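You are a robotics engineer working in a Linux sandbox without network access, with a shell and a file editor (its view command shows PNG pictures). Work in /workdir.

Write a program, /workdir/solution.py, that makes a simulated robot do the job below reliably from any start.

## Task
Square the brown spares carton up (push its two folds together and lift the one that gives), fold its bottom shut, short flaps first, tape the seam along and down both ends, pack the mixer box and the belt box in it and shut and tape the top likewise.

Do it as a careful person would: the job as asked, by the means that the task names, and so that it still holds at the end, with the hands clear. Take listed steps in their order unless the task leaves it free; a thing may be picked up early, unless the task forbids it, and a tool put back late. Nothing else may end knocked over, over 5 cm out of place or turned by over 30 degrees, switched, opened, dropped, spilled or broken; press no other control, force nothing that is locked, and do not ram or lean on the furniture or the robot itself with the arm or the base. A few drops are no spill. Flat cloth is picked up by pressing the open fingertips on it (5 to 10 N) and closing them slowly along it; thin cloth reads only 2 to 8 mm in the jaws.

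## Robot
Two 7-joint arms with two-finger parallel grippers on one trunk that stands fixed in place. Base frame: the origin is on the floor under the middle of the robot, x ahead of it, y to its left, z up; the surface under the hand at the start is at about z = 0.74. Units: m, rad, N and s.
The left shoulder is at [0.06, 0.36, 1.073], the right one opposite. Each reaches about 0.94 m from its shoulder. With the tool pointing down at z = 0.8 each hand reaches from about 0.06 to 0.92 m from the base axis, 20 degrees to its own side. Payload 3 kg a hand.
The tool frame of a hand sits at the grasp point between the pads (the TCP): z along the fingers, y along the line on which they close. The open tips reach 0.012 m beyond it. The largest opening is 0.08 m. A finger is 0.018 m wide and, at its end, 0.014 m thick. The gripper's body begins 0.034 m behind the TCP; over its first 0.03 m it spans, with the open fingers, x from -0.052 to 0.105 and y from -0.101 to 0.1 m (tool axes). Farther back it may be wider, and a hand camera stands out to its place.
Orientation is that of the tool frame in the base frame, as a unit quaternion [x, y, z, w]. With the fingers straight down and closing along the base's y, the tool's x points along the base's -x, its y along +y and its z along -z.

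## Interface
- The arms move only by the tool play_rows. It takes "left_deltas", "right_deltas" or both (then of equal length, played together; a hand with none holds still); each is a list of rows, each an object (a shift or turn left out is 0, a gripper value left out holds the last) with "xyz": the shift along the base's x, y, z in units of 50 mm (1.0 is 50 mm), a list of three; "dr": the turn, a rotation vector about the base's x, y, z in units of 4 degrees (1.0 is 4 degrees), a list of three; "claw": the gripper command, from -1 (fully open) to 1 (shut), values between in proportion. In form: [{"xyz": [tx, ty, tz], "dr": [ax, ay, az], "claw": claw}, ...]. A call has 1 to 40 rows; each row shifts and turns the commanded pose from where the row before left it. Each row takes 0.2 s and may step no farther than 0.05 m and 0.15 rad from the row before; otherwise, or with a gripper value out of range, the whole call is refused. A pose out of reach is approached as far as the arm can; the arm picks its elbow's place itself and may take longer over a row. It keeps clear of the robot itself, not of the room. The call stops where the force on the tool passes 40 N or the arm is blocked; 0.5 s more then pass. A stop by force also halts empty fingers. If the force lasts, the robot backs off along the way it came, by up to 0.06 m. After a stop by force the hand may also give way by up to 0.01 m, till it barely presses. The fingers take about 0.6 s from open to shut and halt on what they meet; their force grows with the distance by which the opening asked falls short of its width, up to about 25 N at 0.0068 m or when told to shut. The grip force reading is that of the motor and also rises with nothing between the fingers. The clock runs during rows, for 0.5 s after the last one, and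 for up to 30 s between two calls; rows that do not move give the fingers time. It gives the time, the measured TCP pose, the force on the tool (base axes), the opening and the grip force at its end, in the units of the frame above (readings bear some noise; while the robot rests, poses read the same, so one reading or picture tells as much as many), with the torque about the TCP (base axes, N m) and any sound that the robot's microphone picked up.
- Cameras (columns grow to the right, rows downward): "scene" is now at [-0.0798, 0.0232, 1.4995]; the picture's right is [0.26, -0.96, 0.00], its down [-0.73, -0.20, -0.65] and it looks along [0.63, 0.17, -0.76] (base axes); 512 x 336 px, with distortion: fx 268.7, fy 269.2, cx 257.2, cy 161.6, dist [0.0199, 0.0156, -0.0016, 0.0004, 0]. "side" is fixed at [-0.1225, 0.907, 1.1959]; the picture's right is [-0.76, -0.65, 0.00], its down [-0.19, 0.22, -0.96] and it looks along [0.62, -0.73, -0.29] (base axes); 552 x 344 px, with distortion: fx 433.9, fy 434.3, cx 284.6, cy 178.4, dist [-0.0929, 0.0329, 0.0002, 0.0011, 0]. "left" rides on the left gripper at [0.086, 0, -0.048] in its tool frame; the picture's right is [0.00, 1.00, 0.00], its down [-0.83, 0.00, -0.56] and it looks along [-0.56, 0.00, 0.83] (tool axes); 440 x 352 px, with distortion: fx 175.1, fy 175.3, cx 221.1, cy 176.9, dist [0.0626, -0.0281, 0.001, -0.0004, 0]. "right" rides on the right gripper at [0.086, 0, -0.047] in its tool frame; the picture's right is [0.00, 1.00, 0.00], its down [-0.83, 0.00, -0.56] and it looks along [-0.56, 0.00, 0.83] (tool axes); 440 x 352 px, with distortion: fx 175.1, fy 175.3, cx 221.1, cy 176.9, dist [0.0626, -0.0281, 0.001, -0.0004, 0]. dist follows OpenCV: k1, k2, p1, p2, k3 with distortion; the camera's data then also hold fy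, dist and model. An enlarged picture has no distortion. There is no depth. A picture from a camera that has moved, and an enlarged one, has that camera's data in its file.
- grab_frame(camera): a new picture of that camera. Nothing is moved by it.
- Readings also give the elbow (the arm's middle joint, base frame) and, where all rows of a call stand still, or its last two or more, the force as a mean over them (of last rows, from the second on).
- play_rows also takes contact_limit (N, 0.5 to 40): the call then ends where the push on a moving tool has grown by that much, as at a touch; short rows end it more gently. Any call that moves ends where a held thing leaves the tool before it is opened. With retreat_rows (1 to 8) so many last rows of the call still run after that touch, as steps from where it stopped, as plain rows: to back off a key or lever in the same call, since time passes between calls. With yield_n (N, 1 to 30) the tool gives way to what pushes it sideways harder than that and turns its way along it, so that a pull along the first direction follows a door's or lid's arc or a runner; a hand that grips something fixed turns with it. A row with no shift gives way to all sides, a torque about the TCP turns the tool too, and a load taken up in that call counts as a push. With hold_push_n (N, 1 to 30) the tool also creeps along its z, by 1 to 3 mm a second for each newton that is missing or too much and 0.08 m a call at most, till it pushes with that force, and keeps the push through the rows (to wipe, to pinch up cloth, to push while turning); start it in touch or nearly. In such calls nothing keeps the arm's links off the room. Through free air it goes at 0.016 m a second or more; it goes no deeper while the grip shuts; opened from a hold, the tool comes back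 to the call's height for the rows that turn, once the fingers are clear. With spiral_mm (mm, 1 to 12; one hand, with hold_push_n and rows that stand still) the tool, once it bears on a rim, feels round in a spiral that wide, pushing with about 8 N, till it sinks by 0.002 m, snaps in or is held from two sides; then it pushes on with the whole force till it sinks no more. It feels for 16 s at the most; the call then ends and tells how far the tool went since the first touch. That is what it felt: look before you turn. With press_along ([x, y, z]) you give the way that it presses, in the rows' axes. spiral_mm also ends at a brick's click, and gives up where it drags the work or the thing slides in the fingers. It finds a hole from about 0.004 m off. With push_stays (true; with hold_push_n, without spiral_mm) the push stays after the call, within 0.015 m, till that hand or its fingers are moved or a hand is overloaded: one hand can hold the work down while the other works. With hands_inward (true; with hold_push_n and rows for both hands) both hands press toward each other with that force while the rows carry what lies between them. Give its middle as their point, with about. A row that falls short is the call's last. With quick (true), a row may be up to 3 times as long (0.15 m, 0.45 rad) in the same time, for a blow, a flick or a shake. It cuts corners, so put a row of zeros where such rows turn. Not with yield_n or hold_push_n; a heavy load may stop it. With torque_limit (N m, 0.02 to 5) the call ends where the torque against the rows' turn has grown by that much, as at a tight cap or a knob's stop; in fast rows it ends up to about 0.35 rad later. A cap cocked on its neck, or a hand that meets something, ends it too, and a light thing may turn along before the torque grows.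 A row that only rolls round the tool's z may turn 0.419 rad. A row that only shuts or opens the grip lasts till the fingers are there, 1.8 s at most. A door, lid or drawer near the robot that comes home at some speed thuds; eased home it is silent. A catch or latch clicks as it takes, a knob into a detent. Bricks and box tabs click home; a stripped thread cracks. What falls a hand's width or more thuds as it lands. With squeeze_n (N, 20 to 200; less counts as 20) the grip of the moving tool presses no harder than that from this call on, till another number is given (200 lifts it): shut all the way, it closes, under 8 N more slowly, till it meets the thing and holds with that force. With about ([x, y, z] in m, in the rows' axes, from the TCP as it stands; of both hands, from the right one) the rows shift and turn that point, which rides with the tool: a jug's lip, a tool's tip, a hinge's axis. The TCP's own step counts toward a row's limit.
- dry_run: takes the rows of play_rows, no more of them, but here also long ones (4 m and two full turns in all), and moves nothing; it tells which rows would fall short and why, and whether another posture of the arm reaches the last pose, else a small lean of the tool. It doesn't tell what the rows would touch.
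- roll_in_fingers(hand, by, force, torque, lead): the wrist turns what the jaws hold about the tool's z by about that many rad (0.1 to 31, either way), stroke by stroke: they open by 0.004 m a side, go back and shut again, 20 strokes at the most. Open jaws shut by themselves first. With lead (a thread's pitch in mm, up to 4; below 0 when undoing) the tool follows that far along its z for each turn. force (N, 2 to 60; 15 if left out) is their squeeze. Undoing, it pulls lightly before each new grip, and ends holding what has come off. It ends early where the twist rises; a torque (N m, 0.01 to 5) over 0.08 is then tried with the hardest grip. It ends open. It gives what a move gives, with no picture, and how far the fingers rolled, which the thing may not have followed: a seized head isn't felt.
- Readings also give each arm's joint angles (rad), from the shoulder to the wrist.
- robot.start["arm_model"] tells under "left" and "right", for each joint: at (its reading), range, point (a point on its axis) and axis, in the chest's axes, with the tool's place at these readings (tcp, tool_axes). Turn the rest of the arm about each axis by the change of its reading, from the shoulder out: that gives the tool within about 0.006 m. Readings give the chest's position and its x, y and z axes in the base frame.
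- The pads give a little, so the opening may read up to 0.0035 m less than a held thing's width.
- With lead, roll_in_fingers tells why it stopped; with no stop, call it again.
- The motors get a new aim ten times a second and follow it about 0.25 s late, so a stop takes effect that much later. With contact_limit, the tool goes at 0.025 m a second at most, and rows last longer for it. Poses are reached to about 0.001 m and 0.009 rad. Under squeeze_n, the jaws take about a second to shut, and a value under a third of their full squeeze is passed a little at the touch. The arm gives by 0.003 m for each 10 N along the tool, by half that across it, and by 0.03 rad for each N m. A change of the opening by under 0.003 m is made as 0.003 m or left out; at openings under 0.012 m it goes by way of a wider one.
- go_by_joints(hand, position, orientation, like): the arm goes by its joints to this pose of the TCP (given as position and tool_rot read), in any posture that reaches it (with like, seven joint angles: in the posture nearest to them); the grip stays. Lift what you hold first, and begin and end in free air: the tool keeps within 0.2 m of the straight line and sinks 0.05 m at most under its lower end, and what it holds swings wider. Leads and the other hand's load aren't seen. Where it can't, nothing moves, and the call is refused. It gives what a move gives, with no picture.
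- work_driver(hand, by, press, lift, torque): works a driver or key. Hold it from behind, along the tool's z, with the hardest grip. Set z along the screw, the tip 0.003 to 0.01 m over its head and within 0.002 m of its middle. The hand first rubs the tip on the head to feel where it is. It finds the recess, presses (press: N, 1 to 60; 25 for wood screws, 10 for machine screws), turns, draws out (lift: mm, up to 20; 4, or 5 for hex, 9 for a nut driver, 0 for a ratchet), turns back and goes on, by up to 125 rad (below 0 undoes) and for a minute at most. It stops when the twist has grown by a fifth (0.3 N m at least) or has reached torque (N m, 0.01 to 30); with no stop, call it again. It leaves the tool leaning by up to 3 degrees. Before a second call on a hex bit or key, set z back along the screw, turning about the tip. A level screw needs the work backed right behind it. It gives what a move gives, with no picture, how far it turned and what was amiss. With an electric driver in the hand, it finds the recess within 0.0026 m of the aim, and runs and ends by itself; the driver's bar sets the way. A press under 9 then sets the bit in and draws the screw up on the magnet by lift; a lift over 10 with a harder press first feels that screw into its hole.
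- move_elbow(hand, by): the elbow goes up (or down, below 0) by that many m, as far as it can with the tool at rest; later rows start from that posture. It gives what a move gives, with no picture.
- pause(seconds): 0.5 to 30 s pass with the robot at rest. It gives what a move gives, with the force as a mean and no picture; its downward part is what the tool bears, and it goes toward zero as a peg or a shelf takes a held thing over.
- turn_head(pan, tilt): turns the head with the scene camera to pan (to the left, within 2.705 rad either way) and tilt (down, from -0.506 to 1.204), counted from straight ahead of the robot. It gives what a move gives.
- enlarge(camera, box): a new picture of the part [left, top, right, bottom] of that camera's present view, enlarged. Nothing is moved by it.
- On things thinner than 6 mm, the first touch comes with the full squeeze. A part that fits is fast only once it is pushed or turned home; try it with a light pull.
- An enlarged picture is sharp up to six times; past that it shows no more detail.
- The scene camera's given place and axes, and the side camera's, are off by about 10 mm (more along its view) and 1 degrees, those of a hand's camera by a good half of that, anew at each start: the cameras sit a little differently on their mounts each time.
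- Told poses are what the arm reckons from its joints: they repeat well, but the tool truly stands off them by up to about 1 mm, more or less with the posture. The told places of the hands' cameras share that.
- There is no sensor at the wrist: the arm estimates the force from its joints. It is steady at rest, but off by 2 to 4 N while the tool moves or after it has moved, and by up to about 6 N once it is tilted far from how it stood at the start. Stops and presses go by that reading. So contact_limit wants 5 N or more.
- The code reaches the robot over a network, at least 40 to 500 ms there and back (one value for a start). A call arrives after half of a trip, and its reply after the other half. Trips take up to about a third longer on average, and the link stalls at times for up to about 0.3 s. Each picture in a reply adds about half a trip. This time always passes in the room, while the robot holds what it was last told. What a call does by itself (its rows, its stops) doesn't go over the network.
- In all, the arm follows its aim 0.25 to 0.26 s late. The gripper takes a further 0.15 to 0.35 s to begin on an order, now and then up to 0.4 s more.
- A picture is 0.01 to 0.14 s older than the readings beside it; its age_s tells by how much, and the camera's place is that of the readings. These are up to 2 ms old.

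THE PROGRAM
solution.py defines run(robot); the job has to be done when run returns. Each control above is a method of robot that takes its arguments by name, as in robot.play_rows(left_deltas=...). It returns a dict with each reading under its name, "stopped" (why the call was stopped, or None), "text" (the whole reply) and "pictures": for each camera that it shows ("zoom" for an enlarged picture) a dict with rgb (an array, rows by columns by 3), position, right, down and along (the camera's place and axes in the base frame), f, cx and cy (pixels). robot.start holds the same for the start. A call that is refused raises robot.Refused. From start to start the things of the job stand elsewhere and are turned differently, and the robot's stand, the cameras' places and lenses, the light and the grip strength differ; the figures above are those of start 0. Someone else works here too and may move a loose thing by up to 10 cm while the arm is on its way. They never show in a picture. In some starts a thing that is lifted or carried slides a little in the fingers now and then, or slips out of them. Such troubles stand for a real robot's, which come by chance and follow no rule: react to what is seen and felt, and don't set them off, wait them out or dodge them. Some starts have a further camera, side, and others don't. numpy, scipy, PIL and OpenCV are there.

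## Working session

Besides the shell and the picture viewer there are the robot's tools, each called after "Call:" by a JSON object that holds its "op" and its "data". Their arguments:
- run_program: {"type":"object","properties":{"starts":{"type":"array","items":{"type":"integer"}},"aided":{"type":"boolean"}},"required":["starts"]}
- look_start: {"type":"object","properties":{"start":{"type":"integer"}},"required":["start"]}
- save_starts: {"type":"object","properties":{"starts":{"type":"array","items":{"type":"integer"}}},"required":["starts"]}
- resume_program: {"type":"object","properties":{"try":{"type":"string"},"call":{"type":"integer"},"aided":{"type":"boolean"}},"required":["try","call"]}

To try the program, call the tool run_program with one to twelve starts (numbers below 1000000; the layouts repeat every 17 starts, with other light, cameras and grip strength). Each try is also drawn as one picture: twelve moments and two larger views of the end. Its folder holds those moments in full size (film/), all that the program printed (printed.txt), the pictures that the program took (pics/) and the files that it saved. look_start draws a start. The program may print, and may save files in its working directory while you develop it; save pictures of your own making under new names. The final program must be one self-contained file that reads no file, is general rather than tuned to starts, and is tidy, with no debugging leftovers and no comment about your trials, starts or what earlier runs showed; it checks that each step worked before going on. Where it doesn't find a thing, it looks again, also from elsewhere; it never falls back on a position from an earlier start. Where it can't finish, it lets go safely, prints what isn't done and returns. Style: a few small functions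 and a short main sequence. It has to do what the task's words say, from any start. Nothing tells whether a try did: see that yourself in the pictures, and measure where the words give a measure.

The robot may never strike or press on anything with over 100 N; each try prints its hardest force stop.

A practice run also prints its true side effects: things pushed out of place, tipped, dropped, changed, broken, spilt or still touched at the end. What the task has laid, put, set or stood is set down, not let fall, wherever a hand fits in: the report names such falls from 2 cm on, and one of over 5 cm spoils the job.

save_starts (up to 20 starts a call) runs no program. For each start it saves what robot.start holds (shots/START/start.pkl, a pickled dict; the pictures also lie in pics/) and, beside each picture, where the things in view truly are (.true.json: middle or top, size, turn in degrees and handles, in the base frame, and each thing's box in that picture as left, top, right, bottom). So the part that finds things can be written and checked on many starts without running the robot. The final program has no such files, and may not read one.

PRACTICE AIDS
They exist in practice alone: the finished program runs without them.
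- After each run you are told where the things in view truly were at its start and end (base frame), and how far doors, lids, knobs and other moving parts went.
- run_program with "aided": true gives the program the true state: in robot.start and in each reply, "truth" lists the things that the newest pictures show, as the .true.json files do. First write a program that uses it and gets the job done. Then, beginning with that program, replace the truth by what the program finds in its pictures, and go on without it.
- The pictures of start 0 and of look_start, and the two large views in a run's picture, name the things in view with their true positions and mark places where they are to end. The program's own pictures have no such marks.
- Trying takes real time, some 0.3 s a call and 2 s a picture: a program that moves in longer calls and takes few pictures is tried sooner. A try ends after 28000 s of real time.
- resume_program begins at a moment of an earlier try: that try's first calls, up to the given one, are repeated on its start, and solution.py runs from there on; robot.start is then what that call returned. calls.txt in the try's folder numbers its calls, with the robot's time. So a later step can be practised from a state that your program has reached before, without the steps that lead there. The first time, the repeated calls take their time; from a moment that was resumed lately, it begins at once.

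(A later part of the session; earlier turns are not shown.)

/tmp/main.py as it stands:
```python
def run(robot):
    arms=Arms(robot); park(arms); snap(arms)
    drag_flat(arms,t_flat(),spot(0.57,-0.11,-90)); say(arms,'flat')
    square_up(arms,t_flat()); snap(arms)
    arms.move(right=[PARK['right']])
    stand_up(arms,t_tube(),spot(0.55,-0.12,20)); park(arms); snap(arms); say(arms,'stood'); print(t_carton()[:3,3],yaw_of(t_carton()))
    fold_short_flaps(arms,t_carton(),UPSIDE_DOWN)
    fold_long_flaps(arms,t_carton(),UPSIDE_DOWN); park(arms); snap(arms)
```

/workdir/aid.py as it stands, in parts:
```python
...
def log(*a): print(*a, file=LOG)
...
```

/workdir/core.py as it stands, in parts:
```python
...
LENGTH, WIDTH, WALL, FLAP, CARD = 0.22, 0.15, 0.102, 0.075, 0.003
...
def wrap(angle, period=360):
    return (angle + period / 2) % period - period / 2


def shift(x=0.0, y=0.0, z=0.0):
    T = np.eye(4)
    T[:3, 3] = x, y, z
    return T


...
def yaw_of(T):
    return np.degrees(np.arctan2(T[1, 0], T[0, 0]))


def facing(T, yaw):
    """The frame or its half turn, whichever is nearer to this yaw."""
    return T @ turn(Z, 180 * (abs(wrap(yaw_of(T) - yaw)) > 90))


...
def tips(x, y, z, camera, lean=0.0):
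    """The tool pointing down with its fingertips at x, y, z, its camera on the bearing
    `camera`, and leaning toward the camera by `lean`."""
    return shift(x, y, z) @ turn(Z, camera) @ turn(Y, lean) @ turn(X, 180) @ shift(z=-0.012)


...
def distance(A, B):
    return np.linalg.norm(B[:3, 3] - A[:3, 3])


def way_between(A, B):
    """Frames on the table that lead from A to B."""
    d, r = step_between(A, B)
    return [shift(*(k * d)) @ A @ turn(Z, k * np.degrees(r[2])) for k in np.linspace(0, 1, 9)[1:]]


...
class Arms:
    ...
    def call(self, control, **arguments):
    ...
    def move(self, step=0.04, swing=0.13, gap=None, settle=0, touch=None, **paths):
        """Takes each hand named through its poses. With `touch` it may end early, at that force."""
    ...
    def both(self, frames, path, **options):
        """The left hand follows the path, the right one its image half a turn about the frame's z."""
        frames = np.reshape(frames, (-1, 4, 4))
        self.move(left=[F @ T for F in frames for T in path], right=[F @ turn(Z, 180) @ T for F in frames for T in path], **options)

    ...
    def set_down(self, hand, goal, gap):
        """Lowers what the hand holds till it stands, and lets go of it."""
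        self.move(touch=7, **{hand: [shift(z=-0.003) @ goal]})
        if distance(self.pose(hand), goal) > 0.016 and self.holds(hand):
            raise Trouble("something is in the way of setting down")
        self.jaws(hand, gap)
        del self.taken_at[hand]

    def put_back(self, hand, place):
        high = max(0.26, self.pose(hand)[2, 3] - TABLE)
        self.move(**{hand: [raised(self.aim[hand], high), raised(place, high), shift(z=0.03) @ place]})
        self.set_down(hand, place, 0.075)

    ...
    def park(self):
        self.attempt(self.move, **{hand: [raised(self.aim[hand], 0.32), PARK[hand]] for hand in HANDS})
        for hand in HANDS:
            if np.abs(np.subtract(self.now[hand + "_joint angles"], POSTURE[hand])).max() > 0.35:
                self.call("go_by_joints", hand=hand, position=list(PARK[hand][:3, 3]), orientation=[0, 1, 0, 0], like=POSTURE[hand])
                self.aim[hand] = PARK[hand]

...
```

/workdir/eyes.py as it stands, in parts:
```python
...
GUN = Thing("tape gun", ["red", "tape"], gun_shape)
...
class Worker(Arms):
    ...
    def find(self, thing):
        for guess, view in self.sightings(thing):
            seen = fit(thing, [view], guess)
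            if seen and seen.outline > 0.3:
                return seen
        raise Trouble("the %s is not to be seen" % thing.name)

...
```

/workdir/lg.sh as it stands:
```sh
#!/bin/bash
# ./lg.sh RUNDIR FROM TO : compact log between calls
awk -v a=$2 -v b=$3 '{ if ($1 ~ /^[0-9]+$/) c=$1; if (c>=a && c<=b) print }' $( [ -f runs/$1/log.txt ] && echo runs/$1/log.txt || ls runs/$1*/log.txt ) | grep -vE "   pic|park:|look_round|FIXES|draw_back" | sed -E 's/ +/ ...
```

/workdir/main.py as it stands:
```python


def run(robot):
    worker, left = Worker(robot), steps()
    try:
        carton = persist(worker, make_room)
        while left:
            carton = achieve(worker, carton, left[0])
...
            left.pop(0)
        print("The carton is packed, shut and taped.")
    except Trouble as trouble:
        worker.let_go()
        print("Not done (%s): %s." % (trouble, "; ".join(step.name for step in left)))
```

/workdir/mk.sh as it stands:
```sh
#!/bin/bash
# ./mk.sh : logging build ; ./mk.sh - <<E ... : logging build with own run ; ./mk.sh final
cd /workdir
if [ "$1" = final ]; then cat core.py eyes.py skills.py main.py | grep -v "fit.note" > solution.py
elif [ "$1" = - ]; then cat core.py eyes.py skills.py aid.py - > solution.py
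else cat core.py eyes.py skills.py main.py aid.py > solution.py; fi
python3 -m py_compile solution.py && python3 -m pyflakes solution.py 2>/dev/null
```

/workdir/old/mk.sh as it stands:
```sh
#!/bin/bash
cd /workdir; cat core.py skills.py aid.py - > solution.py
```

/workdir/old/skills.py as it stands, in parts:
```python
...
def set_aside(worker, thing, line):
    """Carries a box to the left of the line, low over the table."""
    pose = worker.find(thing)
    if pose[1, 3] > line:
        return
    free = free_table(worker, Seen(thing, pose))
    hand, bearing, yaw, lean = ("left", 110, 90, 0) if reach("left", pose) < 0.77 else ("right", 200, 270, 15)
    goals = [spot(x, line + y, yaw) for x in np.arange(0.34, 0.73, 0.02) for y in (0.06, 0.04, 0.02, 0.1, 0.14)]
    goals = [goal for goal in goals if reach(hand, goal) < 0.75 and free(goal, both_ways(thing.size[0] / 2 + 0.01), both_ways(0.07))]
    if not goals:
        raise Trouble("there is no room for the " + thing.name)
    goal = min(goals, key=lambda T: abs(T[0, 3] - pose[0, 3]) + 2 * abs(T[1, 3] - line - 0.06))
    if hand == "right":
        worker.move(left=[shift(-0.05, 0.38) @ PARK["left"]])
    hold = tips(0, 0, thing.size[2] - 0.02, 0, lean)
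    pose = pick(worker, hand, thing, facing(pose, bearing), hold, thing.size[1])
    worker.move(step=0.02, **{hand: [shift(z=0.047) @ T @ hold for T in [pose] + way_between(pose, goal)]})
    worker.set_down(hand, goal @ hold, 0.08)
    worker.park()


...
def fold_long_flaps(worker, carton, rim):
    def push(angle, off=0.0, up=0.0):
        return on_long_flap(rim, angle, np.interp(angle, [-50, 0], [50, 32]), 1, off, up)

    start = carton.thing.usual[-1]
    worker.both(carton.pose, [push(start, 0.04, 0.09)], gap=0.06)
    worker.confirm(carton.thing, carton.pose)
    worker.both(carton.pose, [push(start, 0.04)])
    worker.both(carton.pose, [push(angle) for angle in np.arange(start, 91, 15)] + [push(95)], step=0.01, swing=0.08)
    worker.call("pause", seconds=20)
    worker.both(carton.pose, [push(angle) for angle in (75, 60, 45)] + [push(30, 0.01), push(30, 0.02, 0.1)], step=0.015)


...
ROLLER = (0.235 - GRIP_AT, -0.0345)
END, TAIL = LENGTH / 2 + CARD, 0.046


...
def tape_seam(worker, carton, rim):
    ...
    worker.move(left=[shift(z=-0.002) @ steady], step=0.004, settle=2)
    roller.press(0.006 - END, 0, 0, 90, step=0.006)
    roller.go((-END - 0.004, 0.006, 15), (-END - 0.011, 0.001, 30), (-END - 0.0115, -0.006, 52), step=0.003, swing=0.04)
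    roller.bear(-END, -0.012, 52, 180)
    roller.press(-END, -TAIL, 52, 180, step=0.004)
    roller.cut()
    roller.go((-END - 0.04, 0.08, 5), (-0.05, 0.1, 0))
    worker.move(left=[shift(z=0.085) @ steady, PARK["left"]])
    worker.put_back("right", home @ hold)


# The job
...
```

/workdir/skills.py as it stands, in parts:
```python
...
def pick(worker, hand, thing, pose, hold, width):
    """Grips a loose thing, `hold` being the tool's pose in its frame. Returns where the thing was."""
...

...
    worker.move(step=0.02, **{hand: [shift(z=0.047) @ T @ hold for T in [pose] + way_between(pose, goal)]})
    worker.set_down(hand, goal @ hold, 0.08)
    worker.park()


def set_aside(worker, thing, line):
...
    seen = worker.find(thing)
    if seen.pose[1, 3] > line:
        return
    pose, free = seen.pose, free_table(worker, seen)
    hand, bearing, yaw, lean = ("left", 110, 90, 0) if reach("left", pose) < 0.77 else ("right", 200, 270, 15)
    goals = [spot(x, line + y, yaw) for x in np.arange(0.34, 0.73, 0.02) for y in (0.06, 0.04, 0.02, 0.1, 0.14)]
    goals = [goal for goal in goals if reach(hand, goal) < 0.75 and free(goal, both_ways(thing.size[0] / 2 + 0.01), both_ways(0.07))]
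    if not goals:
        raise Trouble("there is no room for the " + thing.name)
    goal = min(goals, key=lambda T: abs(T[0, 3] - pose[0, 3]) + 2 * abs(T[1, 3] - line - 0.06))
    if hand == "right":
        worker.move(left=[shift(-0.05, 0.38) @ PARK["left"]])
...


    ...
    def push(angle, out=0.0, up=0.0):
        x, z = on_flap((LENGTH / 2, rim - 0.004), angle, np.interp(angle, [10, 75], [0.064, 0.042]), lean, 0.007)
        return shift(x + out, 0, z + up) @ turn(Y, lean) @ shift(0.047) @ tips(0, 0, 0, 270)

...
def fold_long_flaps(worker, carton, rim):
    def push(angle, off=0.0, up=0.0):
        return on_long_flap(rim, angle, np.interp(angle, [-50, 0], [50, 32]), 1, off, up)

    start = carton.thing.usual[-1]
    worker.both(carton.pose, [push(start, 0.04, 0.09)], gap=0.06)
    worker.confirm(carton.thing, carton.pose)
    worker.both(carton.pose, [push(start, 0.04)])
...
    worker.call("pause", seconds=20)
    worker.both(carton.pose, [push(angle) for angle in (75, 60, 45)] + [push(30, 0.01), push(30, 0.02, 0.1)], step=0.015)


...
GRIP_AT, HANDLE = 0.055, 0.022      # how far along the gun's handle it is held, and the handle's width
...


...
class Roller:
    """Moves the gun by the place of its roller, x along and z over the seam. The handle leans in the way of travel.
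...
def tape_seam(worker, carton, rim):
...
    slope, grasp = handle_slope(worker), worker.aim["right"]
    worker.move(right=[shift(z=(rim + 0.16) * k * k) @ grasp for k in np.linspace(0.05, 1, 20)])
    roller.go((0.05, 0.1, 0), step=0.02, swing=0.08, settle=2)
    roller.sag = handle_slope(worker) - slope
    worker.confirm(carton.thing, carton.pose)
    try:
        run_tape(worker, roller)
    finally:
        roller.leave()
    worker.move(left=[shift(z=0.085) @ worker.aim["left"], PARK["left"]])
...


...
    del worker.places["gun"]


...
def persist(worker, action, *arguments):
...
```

```bash
cd /workdir; python3 - <<'E'
s=open('skills.py').read()
s=s.replace('''def set_aside(worker, thing, line):''','''def carry(worker, hand, thing, pose, goal, hold, width):
    """Takes a thing to another place, low over the table."""
    pose = pick(worker, hand, thing, pose, hold, width)
    worker.move(step=0.02, **{hand: [shift(z=0.047) @ T @ hold for T in [pose] + way_between(pose, goal)]})
    worker.set_down(hand, goal @ hold, 0.08)
    worker.park()


def set_aside(worker, thing, line):''')
s=s.replace('''    """Carries a box to the left of the line, low over the table."""''','''    """Takes a box to the left of the line."""''')
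s=s.replace('''    hold = tips(0, 0, thing.size[2] - 0.02, 0, lean)
    pose = pick(worker, hand, thing, facing(pose, bearing), hold, thing.size[1])
    worker.move(step=0.02, **{hand: [shift(z=0.047) @ T @ hold for T in [pose] + way_between(pose, goal)]})
    worker.set_down(hand, goal @ hold, 0.08)
    worker.park()
''','''    carry(worker, hand, thing, facing(pose, bearing), goal, tips(0, 0, thing.size[2] - 0.02, 0, lean), thing.size[1])
''')
s=s.replace('''    worker.both(carton.pose, [push(angle) for angle in np.arange(start, 91, 15)] + [push(95)], step=0.01, swing=0.08)
''','''    worker.both(carton.pose, [push(angle) for angle in np.linspace(start, 78, 9)], step=0.01, swing=0.08)
    worker.both(carton.pose, [push(94)], step=0.002)
''')
s=s.replace('''END, TAIL = LENGTH / 2 + CARD, 0.046
''','''GUN_HOLD, END, TAIL = tips(GRIP_AT, 0, 0.015, 180), LENGTH / 2 + CARD, 0.046
''')
s=s.replace('''    hold, roller = tips(GRIP_AT, 0, 0.015, 180), Roller(worker, carton.pose @ shift(z=rim + CARD))
    home = worker.places.setdefault("gun", pick(worker, "right", GUN, worker.find(GUN).pose, hold, HANDLE))
''','''    roller = Roller(worker, carton.pose @ shift(z=rim + CARD))
    home = worker.places.setdefault("gun", pick(worker, "right", GUN, worker.find(GUN).pose, GUN_HOLD, HANDLE))
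''')
s=s.replace('''    worker.put_back("right", home @ hold)
    del worker.places["gun"]
''','''    worker.put_back("right", home @ GUN_HOLD)


def return_gun(worker):
    """Sees to it that the gun lies where it was taken from."""
    home, pose = worker.places["gun"], worker.find(GUN).pose
    if distance(pose @ GUN_HOLD, home @ GUN_HOLD) > 0.025 or abs(wrap(yaw_of(pose) - yaw_of(home))) > 12:
        carry(worker, "right", GUN, pose, home, GUN_HOLD, HANDLE)
    del worker.places["gun"]
''')
open('skills.py','w').write(s)
m=open('main.py').read()
m=m.replace('''            left.pop(0)
''','''            if "gun" in worker.places:
                persist(worker, return_gun)
            left.pop(0)
''')
open('main.py','w').write(m)
E
./mk.sh; cat > sm.sh <<'E'
#!/bin/bash
# ./sm.sh RUN : one summary per start
for d in runs/$1*; do echo "== $d: $(grep -c '^[0-9]' $d/log.txt) calls; steps $(grep -c ===== $d/log.txt)"; grep -E '^# |=====' $d/log.txt | awk '/^=====/{s=$0; sub(/ after call.*/,"",s); sub(/===== /,"",s); next} {print "  [" s "] " substr($0,1,150)}' | head -${2:-8}; done
E
chmod +x sm.sh
```

```text
(no output)
```

Call:
{"op": "run_program", "data": {"starts": [34,43,47,48], "aided": true}}

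```text
start 34: the program ran to its end; ended at 1368 s after 550 calls; force stops 0; side effects: none; picture: runs/067_start34/film.png
truly, at the start (base frame, m): brown spares carton middle [0.586, -0.001, 0.742], turned -15.0 degrees; mixer box middle [0.657, 0.244, 0.759], turned -178.0 degrees; brown spares carton inside top [0.575, -0.044, 0.818], turned -15.0 degrees; belt box middle [0.441, 0.292, 0.757], turned 155.0 degrees; brown spares carton back bottom flap middle [0.709, -0.125, 0.751], turned to 0.0 degrees (shut 90.0, open 0.0); brown spares carton back wall middle [0.731, -0.039, 0.751], turned to 178.0 degrees (shut 90.0, open 0.0); brown spares carton front bottom flap middle [0.564, -0.087, 0.742], turned to 0.0 degrees (shut 90.0, open 0.0); brown spares carton left bottom flap middle [0.531, -0.074, 0.748], turned to 0.0 degrees (shut 90.0, open 0.0); red tape gun middle [0.54, -0.276, 0.769], turned 8.0 degrees; brown spares carton left wall middle [0.553, 0.008, 0.748], turned to 2.0 degrees (shut 90.0, open 0.0); brown spares carton back top flap middle [0.754, 0.046, 0.751], turned to 0.0 degrees (shut 90.0, open 0.0); brown spares carton right top flap middle [0.787, 0.034, 0.744], turned to -0.0 degrees (shut 90.0, open 0.0); brown spares carton front top flap middle [0.609, 0.085, 0.742], turned to 0.0 degrees (shut 90.0, open 0.0); brown spares carton left top flap middle [0.574, 0.09, 0.748], turned to 0.0 degrees (shut 90.0, open 0.0); leaflet middle [1.021, 0.044, 0.873], turned -92.0 degrees
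truly, at the end (base frame, m): brown spares carton middle [0.284, -0.259, 0.052], turned 137.0 degrees; mixer box middle [0.343, -0.204, 0.023], turned 49.0 degrees; belt box middle [0.283, -0.16, 0.024], turned 48.0 degrees; red tape gun middle [0.579, -0.27, 0.769], turned 9.0 degrees
truly, parts that move: brown spares carton back bottom flap turns from 90 (shut) to 0 (open) degrees: 0 at the start, -2.2 to 90.3 on the way, 90 at the end; brown spares carton back wall turns from 90 (shut) to 0 (open) degrees: 178 at the start, 45 to 178 on the way, 92.4 at the end; brown spares carton front bottom flap turns from 90 (shut) to 0 (open) degrees: 0 at the start, 0 to 90.3 on the way, 90 at the end; brown spares carton left bottom flap turns from 90 (shut) to 0 (open) degrees: 0 at the start, 0 to 151.8 on the way, 89.7 at the end; brown spares carton left wall turns from 90 (shut) to 0 (open) degrees: 2 at the start, 2 to 135 on the way, 87.6 at the end; brown spares carton back top flap turns from 90 (shut) to 0 (open) degrees: 0 at the start, -105.8 to 90.3 on the way, 90.3 at the end; brown spares carton right top flap turns from 90 (shut) to 0 (open) degrees: -0 at the start, -0 to 152.7 on the way, 90.4 at the end; brown spares carton front top flap turns from 90 (shut) to 0 (open) degrees: 0 at the start, -105.3 to 90.4 on the way, 90.3 at the end
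Trouble: a pose was out of reach
Trouble: a pose was out of reach
Trouble: the carton is not as it should be
Trouble: the carton is not as it should be
Trouble: the carton is not as it should be
Not done (the carton is not as it should be): tape the top.

start 43: the program ran to its end; ended at 1113 s after 459 calls; force stops 2, the hardest at 40 N; side effects: none; picture: runs/067_start43/film.png
truly, at the start (base frame, m): brown spares carton middle [0.428, -0.067, 0.742], turned -80.0 degrees; mixer box middle [0.647, 0.173, 0.759], turned 5.0 degrees; brown spares carton inside top [0.384, -0.075, 0.818], turned -80.0 degrees; belt box middle [0.475, 0.134, 0.757], turned 120.0 degrees; brown spares carton back top flap middle [0.542, -0.199, 0.751], turned to 0.0 degrees (shut 90.0, open 0.0); brown spares carton back wall middle [0.454, -0.214, 0.751], turned to 178.0 degrees (shut 90.0, open 0.0); brown spares carton right top flap middle [0.544, -0.234, 0.744], turned to -0.0 degrees (shut 90.0, open 0.0); brown spares carton right wall middle [0.461, -0.249, 0.744], turned to 2.0 degrees (shut 90.0, open 0.0); brown spares carton back bottom flap middle [0.367, -0.23, 0.751], turned to 0.0 degrees (shut 90.0, open 0.0); brown spares carton right bottom flap middle [0.377, -0.264, 0.744], turned to -0.0 degrees (shut 90.0, open 0.0); brown spares carton front top flap middle [0.516, -0.051, 0.742], turned to 0.0 degrees (shut 90.0, open 0.0); brown spares carton left top flap middle [0.506, -0.017, 0.748], turned to 0.0 degrees (shut 90.0, open 0.0); brown spares carton left wall middle [0.422, -0.032, 0.748], turned to 2.0 degrees (shut 90.0, open 0.0); red tape gun middle [0.521, -0.449, 0.769], turned 34.0 degrees; brown spares carton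 front bottom flap middle [0.341, -0.082, 0.742], turned to 0.0 degrees (shut 90.0, open 0.0); brown spares carton left bottom flap middle [0.338, -0.047, 0.748], turned to 0.0 degrees (shut 90.0, open 0.0)
truly, at the end (base frame, m): brown spares carton middle [0.522, -0.18, 0.792], turned -156.0 degrees; mixer box middle [0.489, -0.111, 0.762], turned -67.0 degrees; brown spares carton inside top [0.491, -0.11, 0.748], turned -156.0 degrees; belt box middle [0.488, -0.11, 0.798], turned 114.0 degrees; red tape gun middle [0.524, -0.445, 0.769], turned 36.0 degrees; brown spares carton front top flap middle [0.506, -0.145, 0.843], turned to 90.3 degrees (shut 90.0, open 0.0); brown spares carton right top flap middle [0.42, -0.139, 0.839], turned to 90.9 degrees (shut 90.0, open 0.0); brown spares carton back top flap middle [0.47, -0.077, 0.843], turned to 90.3 degrees (shut 90.0, open 0.0); brown spares carton back wall middle [0.454, -0.042, 0.792], turned to 92.5 degrees (shut 90.0, open 0.0); brown spares carton left top flap middle [0.556, -0.083, 0.839], turned to 90.1 degrees (shut 90.0, open 0.0); brown spares carton right wall middle [0.385, -0.156, 0.792], turned to 87.5 degrees (shut 90.0, open 0.0); brown spares carton left wall middle [0.59, -0.067, 0.792], turned to 87.5 degrees (shut 90.0, open 0.0)
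truly, parts that move: brown spares carton back top flap turns from 90 (shut) to 0 (open) degrees: 0 at the start, -105.4 to 90.4 on the way, 90.3 at the end; brown spares carton back wall turns from 90 (shut) to 0 (open) degrees: 178 at the start, 45.2 to 178 on the way, 92.5 at the end; brown spares carton right top flap turns from 90 (shut) to 0 (open) degrees: -0 at the start, -0 to 153 on the way, 90.9 at the end; brown spares carton right wall turns from 90 (shut) to 0 (open) degrees: 2 at the start, 2 to 134.8 on the way, 87.5 at the end; brown spares carton back bottom flap turns from 90 (shut) to 0 (open) degrees: 0 at the start, -2 to 90.4 on the way, 90 at the end; brown spares carton right bottom flap turns from 90 (shut) to 0 (open) degrees: -0 at the start, -0 to 152.7 on the way, 89.7 at the end; brown spares carton front top flap turns from 90 (shut) to 0 (open) degrees: 0 at the start, -105.8 to 90.4 on the way, 90.3 at the end; brown spares carton left top flap turns from 90 (shut) to 0 (open) degrees: 0 at the start, -2.3 to 151.1 on the way, 90.1 at the end
Trouble: stopped in row 9 (right hand): the held thing left the tool; the commanded pose is now the measured one
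Trouble: a pose was out of reach
Trouble: stopped in row 13 (right hand): the force on the tool passed its limit at 40 N (the readings are from after the stop); the commanded pose is now the measured one
The carton is packed, shut and taped.

start 47: the program ran to its end; ended at 757 s after 313 calls; force stops 0; side effects: none; picture: runs/067_start47/film.png
truly, at the start (base frame, m): brown spares carton middle [0.599, -0.154, 0.742], turned -80.0 degrees; mixer box middle [0.665, 0.068, 0.759], turned -23.0 degrees; brown spares carton inside top [0.555, -0.162, 0.818], turned -80.0 degrees; belt box middle [0.795, -0.121, 0.757], turned -169.0 degrees; brown spares carton back bottom flap middle [0.537, -0.317, 0.751], turned to 0.0 degrees (shut 90.0, open 0.0); brown spares carton back wall middle [0.624, -0.302, 0.751], turned to 178.0 degrees (shut 90.0, open 0.0); brown spares carton left wall middle [0.593, -0.12, 0.748], turned to 2.0 degrees (shut 90.0, open 0.0); brown spares carton left bottom flap middle [0.509, -0.134, 0.748], turned to 0.0 degrees (shut 90.0, open 0.0); brown spares carton left top flap middle [0.677, -0.105, 0.748], turned to 0.0 degrees (shut 90.0, open 0.0); brown spares carton back top flap middle [0.712, -0.287, 0.751], turned to 0.0 degrees (shut 90.0, open 0.0); red tape gun middle [0.692, -0.549, 0.769], turned 9.0 degrees; brown spares carton front bottom flap middle [0.511, -0.169, 0.742], turned to 0.0 degrees (shut 90.0, open 0.0); brown spares carton front top flap middle [0.687, -0.139, 0.742], turned to 0.0 degrees (shut 90.0, open 0.0)
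truly, at the end (base frame, m): brown spares carton middle [0.769, 0.051, 0.052], turned -73.0 degrees; mixer box middle [0.661, 0.242, 0.759], turned -90.0 degrees; belt box middle [0.54, 0.202, 0.757], turned -90.0 degrees; red tape gun middle [0.702, -0.581, 0.769], turned 30.0 degrees
truly, parts that move: brown spares carton back bottom flap turns from 90 (shut) to 0 (open) degrees: 0 at the start, -2 to 90.3 on the way, 90.3 at the end; brown spares carton back wall turns from 90 (shut) to 0 (open) degrees: 178 at the start, 45.4 to 178 on the way, 92.6 at the end; brown spares carton left wall turns from 90 (shut) to 0 (open) degrees: 2 at the start, 2 to 134.6 on the way, 87.4 at the end; brown spares carton left bottom flap turns from 90 (shut) to 0 (open) degrees: 0 at the start, 0 to 152 on the way, 90.3 at the end; brown spares carton left top flap turns from 90 (shut) to 0 (open) degrees: 0 at the start, 0 to 0 on the way, -0 at the end; brown spares carton back top flap turns from 90 (shut) to 0 (open) degrees: 0 at the start, -0.3 to 0.5 on the way, -0.3 at the end; brown spares carton front bottom flap turns from 90 (shut) to 0 (open) degrees: 0 at the start, 0 to 90.3 on the way, 90.3 at the end; brown spares carton front top flap turns from 90 (shut) to 0 (open) degrees: 0 at the start, 0 to 1.2 on the way, 0.7 at the end
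Trouble: stopped in row 15 (left hand): the held thing left the tool; the commanded pose is now the measured one
Trouble: a pose was out of reach
Trouble: a pose was out of reach
Cut short: stopped in row 32 (right hand): the held thing left the tool; the commanded pose is now the measured one
Trouble: a pose was out of reach
Not done (it keeps failing): tape the bottom; lay it on its end; stand it upright; spread the long flaps; pack the mixer box; pack the belt box; fold the top's short flaps; fold the top's long flaps; turn the carton for taping; tape the top.

start 48: the program ran to its end; ended at 1317 s after 548 calls; force stops 0; side effects: none; picture: runs/067_start48/film.png
truly, at the start (base frame, m): brown spares carton middle [0.374, -0.119, 0.742], turned -94.0 degrees; mixer box middle [0.304, 0.115, 0.759], turned -85.0 degrees; brown spares carton inside top [0.33, -0.116, 0.818], turned -94.0 degrees; belt box middle [0.557, 0.059, 0.757], turned 164.0 degrees; brown spares carton back top flap middle [0.453, -0.275, 0.751], turned to 0.0 degrees (shut 90.0, open 0.0); leaflet middle [0.845, -0.136, 0.873], turned -87.0 degrees; red tape gun middle [0.486, -0.48, 0.769], turned 23.0 degrees; brown spares carton front top flap middle [0.463, -0.125, 0.742], turned to 0.0 degrees (shut 90.0, open 0.0); brown spares carton back wall middle [0.365, -0.269, 0.751], turned to 178.0 degrees (shut 90.0, open 0.0); brown spares carton left top flap middle [0.462, -0.09, 0.748], turned to 0.0 degrees (shut 90.0, open 0.0); invoice binder middle [0.89, 0.33, 0.865], turned -90.0 degrees; brown spares carton left wall middle [0.377, -0.084, 0.748], turned to 2.0 degrees (shut 90.0, open 0.0); brown spares carton back bottom flap middle [0.276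, -0.263, 0.751], turned to 0.0 degrees (shut 90.0, open 0.0)
truly, at the end (base frame, m): brown spares carton middle [0.489, -0.202, 0.792], turned -158.0 degrees; mixer box middle [0.457, -0.132, 0.762], turned -68.0 degrees; brown spares carton inside top [0.46, -0.131, 0.748], turned -158.0 degrees; belt box middle [0.455, -0.131, 0.798], turned 112.0 degrees; red tape gun middle [0.485, -0.479, 0.769], turned 24.0 degrees; brown spares carton front top flap middle [0.475, -0.167, 0.843], turned to 90.3 degrees (shut 90.0, open 0.0); brown spares carton right top flap middle [0.389, -0.159, 0.839], turned to 90.0 degrees (shut 90.0, open 0.0); brown spares carton left top flap middle [0.526, -0.106, 0.838], turned to 91.1 degrees (shut 90.0, open 0.0); brown spares carton back top flap middle [0.44, -0.098, 0.843], turned to 90.2 degrees (shut 90.0, open 0.0); brown spares carton right wall middle [0.354, -0.174, 0.792], turned to 87.5 degrees (shut 90.0, open 0.0); brown spares carton back wall middle [0.426, -0.062, 0.792], turned to 92.5 degrees (shut 90.0, open 0.0); brown spares carton front bottom flap middle [0.475, -0.167, 0.742], turned to 90.0 degrees (shut 90.0, open 0.0)
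truly, parts that move: brown spares carton back top flap turns from 90 (shut) to 0 (open) degrees: 0 at the start, -104.8 to 90.4 on the way, 90.2 at the end; brown spares carton front top flap turns from 90 (shut) to 0 (open) degrees: 0 at the start, -105.7 to 90.4 on the way, 90.3 at the end; brown spares carton back wall turns from 90 (shut) to 0 (open) degrees: 178 at the start, 45 to 178 on the way, 92.5 at the end; brown spares carton left top flap turns from 90 (shut) to 0 (open) degrees: 0 at the start, -2.6 to 153.5 on the way, 91.1 at the end; brown spares carton left wall turns from 90 (shut) to 0 (open) degrees: 2 at the start, 2 to 135 on the way, 87.5 at the end; brown spares carton back bottom flap turns from 90 (shut) to 0 (open) degrees: 0 at the start, -2 to 90.3 on the way, 90 at the end; brown spares carton left bottom flap turns from 90 (shut) to 0 (open) degrees: 0 at the start, 0 to 152.8 on the way, 89.7 at the end; brown spares carton front bottom flap turns from 90 (shut) to 0 (open) degrees: 0 at the start, 0 to 90.4 on the way, 90 at the end
Trouble: the tape does not catch
Cut short: something is in the way of setting down
Trouble: stopped in row 9 (right hand): the held thing left the tool; the commanded pose is now the measured one
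Trouble: stopped in row 6 (left hand): the held thing left the tool; the commanded pose is now the measured one
Trouble: stopped in row 13 (right hand): the held thing left the tool; the commanded pose is now the measured one
Trouble: a pose was out of reach
Cut short: a pose was out of reach
The carton is packed, shut and taped.
```

```bash
cd /workdir; ./sm.sh 067
```

```text
== runs/067_start34: 550 calls; steps 15
  [tape the top] # 451 Trouble: a pose was out of reach
  [tape the top] # 497 Trouble: a pose was out of reach
  [tape the top] # 512 Trouble: the carton is not as it should be
  [tape the top] # 523 Trouble: the carton is not as it should be
  [tape the top] # 534 Trouble: the carton is not as it should be
  [tape the top] # 550 Not done (the carton is not as it should be): tape the top.
== runs/067_start43: 459 calls; steps 15
  [tape the bottom] # 158 Trouble: stopped in row 9 (right hand): the held thing left the tool; the commanded pose is now the measured one
  [tape the bottom] # 203 Trouble: a pose was out of reach
  [tape the top] # 396 Trouble: stopped in row 13 (right hand): the force on the tool passed its limit at 40 N (the readings are from after the stop); the commanded po
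  [tape the top] # 459 The carton is packed, shut and taped.
== runs/067_start47: 313 calls; steps 6
  [] # 30 Trouble: stopped in row 15 (left hand): the held thing left the tool; the commanded pose is now the measured one
  [tape the bottom] # 226 Trouble: a pose was out of reach
  [tape the bottom] # 257 Trouble: a pose was out of reach
  [tape the bottom] # 261 Cut short: stopped in row 32 (right hand): the held thing left the tool; the commanded pose is now the measured one
  [tape the bottom] # 287 Trouble: a pose was out of reach
  [tape the bottom] # 313 Not done (it keeps failing): tape the bottom; lay it on its end; stand it upright; spread the long flaps; pack the mixer box; pack the belt box;
== runs/067_start48: 548 calls; steps 15
  [tape the bottom] # 174 Trouble: the tape does not catch
  [tape the bottom] # 179 Cut short: something is in the way of setting down
  [tape the bottom] # 199 Trouble: stopped in row 9 (right hand): the held thing left the tool; the commanded pose is now the measured one
  [pack the belt box] # 337 Trouble: stopped in row 6 (left hand): the held thing left the tool; the commanded pose is now the measured one
  [tape the top] # 477 Trouble: stopped in row 13 (right hand): the held thing left the tool; the commanded pose is now the measured one
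  [tape the top] # 518 Trouble: a pose was out of reach
  [tape the top] # 528 Cut short: a pose was out of reach
  [tape the top] # 548 The carton is packed, shut and taped.
```

```bash
cd /workdir; cat > lt.sh <<'E'
#!/bin/bash
# ./lt.sh RUN FROM TO [width]: log without flap angles that are as expected
./lg.sh $1 $2 $3 700 | sed -E 's/(Bb|fbf|lbf|rbf|Bt|ftf|ltf|rtf)=(88|89|90|91) //g; s/ lw=(87|88)//; s/ g[0-9.]+ R/ R/; s/ t90//; s/; the commanded.*//' | cut -c1-${4:-170}
E
chmod +x lt.sh; ./lt.sh 067_start34 428 500 330
```

```text
428 pick:515 t1112 R[.523 -.295 .84 ] F[-2 -2 1] g79.6 | [.468, -.165, .792] y-170 
 fit tape gun r OK [.472 -.306] 9.6 [] (225, .87, .021, 11930, .58) err(.1 .4 -.4)
430 pick:517 t1116 R[.526 -.296 .767] F[-2 -1 1] g79.6 | [.468, -.165, .792] y-170 
431 grip:154 t1118 R[.526 -.296 .767] F[-2 -1 2] g22.1 | GUN h[55 0 -1] sag-.8 tw-.3 [.468, -.165, .792] y-170 
 handle slope -2.0 grip 26
433 tape_seam:851 t1123 R[.526 -.296 1.028] F[-2 -2 -4] g21.9 | GUN h[55 0 -2] sag-1.0 tw-.1 [.468, -.165, .792] y-170 
434 tape_seam:852 t1130 R[.532 -.075 1.126] F[-1 0 -1] g21.9 | GUN h[54 1 -3] sag-.7 tw-.3 [.468, -.165, .792] y-170 
 handle slope -3.3 grip 26
 fit carton s OK [.449 -.09 ] 9.8 [-3 90 90 90 90] (236, .92, .002, 33585, .52) err(-2.5 .5 -.2)
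437 run_tape:832 t1133 R[.62 -.059 1.047] F[0 1 -5] g21.9 | GUN h[54 1 -2] sag-.5 tw-.3 [.468, -.165, .792] y-170 
438 run_tape:833 t1137 L[.388 -.101 .915] F[0 0 0] g64.8 | GUN h[54 0 -2] sag-.6 tw.3 [.468, -.165, .792] y-170 
439 run_tape:834 t1139 L[.388 -.1 .858] F[0 5 15] g64.8 | GUN h[54 0 -2] sag-.6 tw.2 [.468, -.165, .792] y-170 
440 catch:795 t1141 R[.627 -.058 .978] F[0 0 -3] g21.9 | GUN h[55 0 -3] sag-.9 tw-.1 [.468, -.165, .792] y-170 
441 catch:797 t1144 R[.603 -.062 .988] F[3 0 -6] g22.9 rip, rip | GUN h[54 -3 -2] sag-.2 tw3.2 [.468, -.165, .792] y-170 
442 catch:799 t1147 R[.6 -.063 1.023] F[5 2 -6] g23.2 rip | GUN h[53 -3 -3] sag-.3 tw3.8 [.468, -.165, .792] y-170 
443 run_tape:836 t1150 R[.591 -.064 1.033] F[6 4 2] g24.1 rip | GUN h[52 -6 -2] sag-.3 tw6.4 [.468, -.165, .792] y-170 
444 feel_top:806 t1152 R[.588 -.064 1.033] F[6 3 6] g24.4 | GUN h[52 -6 -2] sag-.5 tw7.5 [.468, -.165, .792] y-170 
445 run_tape:838 t1154 R[.568 -.068 1.029] F[5 3 -3] g27.4 rip | GUN h[50 -13 -4] sag.3 tw14.7 [.468, -.165, .792] y-170 
446 run_tape:839 t1158 L[.458 -.019 .87 ] F[0 2 0] g64.8 | GUN h[48 0 -3] sag-.1 tw-.1 [.404, -.176, .792] y-173 
447 run_tape:840 t1160 L[.458 -.02 .859] F[2 2 17] g64.3 | GUN h[48 0 -3] sag-.1 tw-.1 [.404, -.176, .792] y-173 
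448 run_tape:841 t1168 R[.379 -.101 1.036] F[1 -1 13] g36.6 rip, rip | [.392, -.176, .792] y-177 
449 run_tape:842 t1176 R[.27 -.121 1.02 ] F[0 2 0] g26.2 rip, rip, rip, rip | GUN h[42 -10 -1] sag-2.9 tw12.6 [.392, -.176, .792] y-177 right hand out of reach, approached as far as the arm can: row 40 (row 40: joint 4 at its end (1 is at the shoulder); short by .004 m and .017 rad)
450 run_tape:842 t1178 R[.267 -.121 1.016] F[-1 1 2] g26.1 | GUN h[42 -9 0] sag-2.7 tw11.7 [.392, -.176, .792] y-177 right hand out of reach, approached as far as the arm can: row 3 (row 3: joint 4 at its end (1 is at the shoulder); short by .005 m and .017 rad)
451 leave:826 t1179 R[.269 -.121 1.032] F[1 1 -1] g23.1 rip | GUN h[41 -2 0] sag-2.9 tw3.6 [.392, -.176, .792] y-177 right hand out of reach, approached as far as the arm can: row 2 (row 2: joint 4 at its end (1 is at the shoulder); short by .01 m and .0 rad)
# 451 Trouble: a pose was out of reach
452 let_go:193 t1181 L[.455 -.021 .859] F[-1 0 -1] g74.8 | GUN h[41 -2 0] sag-2.9 tw3.5 [.392, -.176, .792] y-177 
453 let_go:194 t1183 L[.451 .027 .918] F[-2 0 -1] g74.8 | GUN h[42 -2 0] sag-3.1 tw3.6 [.392, -.176, .792] y-177 
454 let_go:195 t1185 L[.451 .027 1.054] F[1 2 0] g74.8 | GUN h[42 -2 0] sag-3.1 tw3.6 [.392, -.176, .792] y-177 
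455 put_back:169 t1190 R[.526 -.297 .797] F[-2 -1 -4] g22.1 snap | GUN h[42 -1 -2] sag.6 tw-.3 [.392, -.176, .792] y-177 
456 set_down:161 t1193 R[.527 -.296 .767] F[-2 -1 -1] g21.9 | GUN h[42 -1 -2] sag.4 tw-.4 [.392, -.176, .792] y-177 STOP in row 1 (right hand): the force on the tool changed by as much as was asked
457 set_down:164 t1194 R[.527 -.296 .767] F[-1 -2 1] g75.5 | [.392, -.176, .792] y-177 
458 let_go:193 t1196 R[.527 -.296 .767] F[-1 -2 1] g75.5 | [.392, -.176, .792] y-177 
459 let_go:194 t1197 R[.526 -.297 .847] F[1 0 0] g75.5 | [.392, -.176, .792] y-177 
460 let_go:195 t1199 R[.525 -.296 1.06 ] F[0 0 0] g75.5 | [.392, -.176, .792] y-177 
 fit carton slr OK [.384 -.1 ] 3.3 [-2 90 90 89 89] (331, .9, .004, 48728, .39) err(-.0 -.3 .3)
 mark ['scene', 'left', 'right'] tape 1.0
 mark ['scene'] tape .09
 fit tape gun s OK [.484 -.303] 9.1 [] (241, .93, .002, 14709, .56) err(-2.2 1.8 .1)
473 pick:515 t1226 R[.538 -.293 .84 ] F[1 0 2] g80.0 | [.392, -.176, .792] y-177 
 fit tape gun r OK [.486 -.303] 9.4 [] (225, .84, .015, 12055, .58) err(.1 1.0 .4)
475 pick:517 t1230 R[.54 -.294 .767] F[-1 -1 1] g80.0 | [.392, -.176, .792] y-177 
476 grip:154 t1232 R[.54 -.294 .767] F[-1 -1 0] g22.1 | GUN h[55 -1 -2] sag.1 tw-.2 [.392, -.176, .792] y-177 
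 handle slope -1.5 grip 26
478 tape_seam:851 t1237 R[.54 -.294 1.03 ] F[-2 1 -3] g21.9 | GUN h[56 0 -1] sag-.2 tw-.5 [.392, -.176, .792] y-177 
479 tape_seam:852 t1244 R[.47 -.095 1.126] F[-2 2 -3] g21.9 | GUN h[55 0 -2] sag.5 tw.2 [.392, -.176, .792] y-177 
 handle slope -2.4 grip 26
 fit carton s OK [.381 -.1 ] 3.3 [-2 90 90 90 90] (190, .9, .0, 35427, .42) err(-3.1 -.1 .3)
482 run_tape:832 t1246 R[.561 -.089 1.046] F[1 -1 -5] g21.9 | GUN h[55 0 -3] sag.1 tw-.3 [.392, -.176, .792] y-177 
483 run_tape:833 t1250 L[.322 -.104 .913] F[-1 1 0] g64.8 | GUN h[55 0 -3] sag.2 tw-.1 [.392, -.176, .792] y-177 
484 run_tape:834 t1253 L[.32 -.103 .857] F[-4 8 19] g65.0 | GUN h[55 0 -3] sag.2 tw-.1 [.391, -.176, .793] y-177 
485 catch:795 t1255 R[.567 -.089 .978] F[1 1 -4] g21.9 | GUN h[55 0 -2] sag-.2 tw.3 [.391, -.176, .793] y-177 
486 catch:797 t1258 R[.543 -.09 .989] F[4 2 -3] g22.1 rip | GUN h[55 -1 -3] sag.2 tw1.3 [.39, -.176, .794] y-177 
487 catch:799 t1261 R[.539 -.09 1.023] F[4 1 -6] g22.3 rip, rip | GUN h[54 -1 -3] sag.3 tw1.2 [.39, -.176, .794] y-177 
488 run_tape:836 t1264 R[.531 -.091 1.033] F[5 1 2] g23.6 rip | GUN h[54 -5 -2] sag.2 tw5.2 [.391, -.176, .793] y-177 
489 feel_top:806 t1265 R[.529 -.09 1.032] F[5 1 4] g23.8 | GUN h[53 -5 -2] sag.1 tw5.8 [.392, -.177, .792] y-177 
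490 feel_top:806 t1267 R[.529 -.091 1.031] F[5 0 6] g23.8 | GUN h[54 -5 -2] sag.1 tw5.7 [.392, -.177, .792] y-177 
491 run_tape:838 t1269 R[.508 -.092 1.028] F[5 1 -3] g26.2 rip | GUN h[53 -12 -2] sag.3 tw12.7 [.39, -.177, .794] y-177 
492 run_tape:839 t1273 L[.4 -.031 .869] F[0 1 -1] g64.8 snap, thud, thud, thud | GUN h[51 0 -2] sag-.1 tw-.1 [.284, -.259, .052] y137 
493 run_tape:840 t1275 L[.4 -.032 .852] F[1 0 -1] g64.8 | GUN h[51 0 -2] sag-.1 tw-.1 [.284, -.259, .052] y137 
494 run_tape:841 t1283 R[.315 -.102 1.029] F[0 0 -3] g21.9 | GUN h[52 1 -2] sag-.0 tw-.6 [.284, -.259, .052] y137 
495 run_tape:842 t1286 R[.295 -.104 1.03 ] F[-2 0 -4] g21.9 | GUN h[51 1 -2] sag.2 tw-.6 [.284, -.259, .052] y137 right hand out of reach, approached as far as the arm can: row 10 (row 10: joint 4 at its end (1 is at the shoulder); short by .005 m and .017 rad)
496 run_tape:842 t1287 R[.293 -.102 1.028] F[-3 1 -3] g21.9 | GUN h[52 1 -2] sag.4 tw-.5 [.284, -.259, .052] y137 right hand out of reach, approached as far as the arm can: row 2 (row 2: joint 4 at its end (1 is at the shoulder); short by .004 m and .017 rad)
497 leave:826 t1288 R[.295 -.102 1.045] F[-2 1 -3] g21.9 | GUN h[52 0 -2] sag.5 tw-.5 [.284, -.259, .052] y137 right hand out of reach, approached as far as the arm can: row 2 (row 2: joint 4 at its end (1 is at the shoulder); short by .009 m and .0 rad)
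# 497 Trouble: a pose was out of reach
498 let_go:193 t1289 L[.4 -.031 .852] F[0 0 -1] g74.8 | GUN h[51 0 -2] sag-.3 tw.1 [.284, -.259, .052] y137 
499 let_go:194 t1291 L[.398 .015 .918] F[0 0 -1] g74.8 | GUN h[51 0 -2] sag-.3 tw.0 [.284, -.259, .052] y137 
500 let_go:195 t1293 L[.397 .015 1.061] F[1 1 -1] g74.8 | GUN h[51 0 -2] sag-.3 tw.1 [.284, -.259, .052] y137 
```

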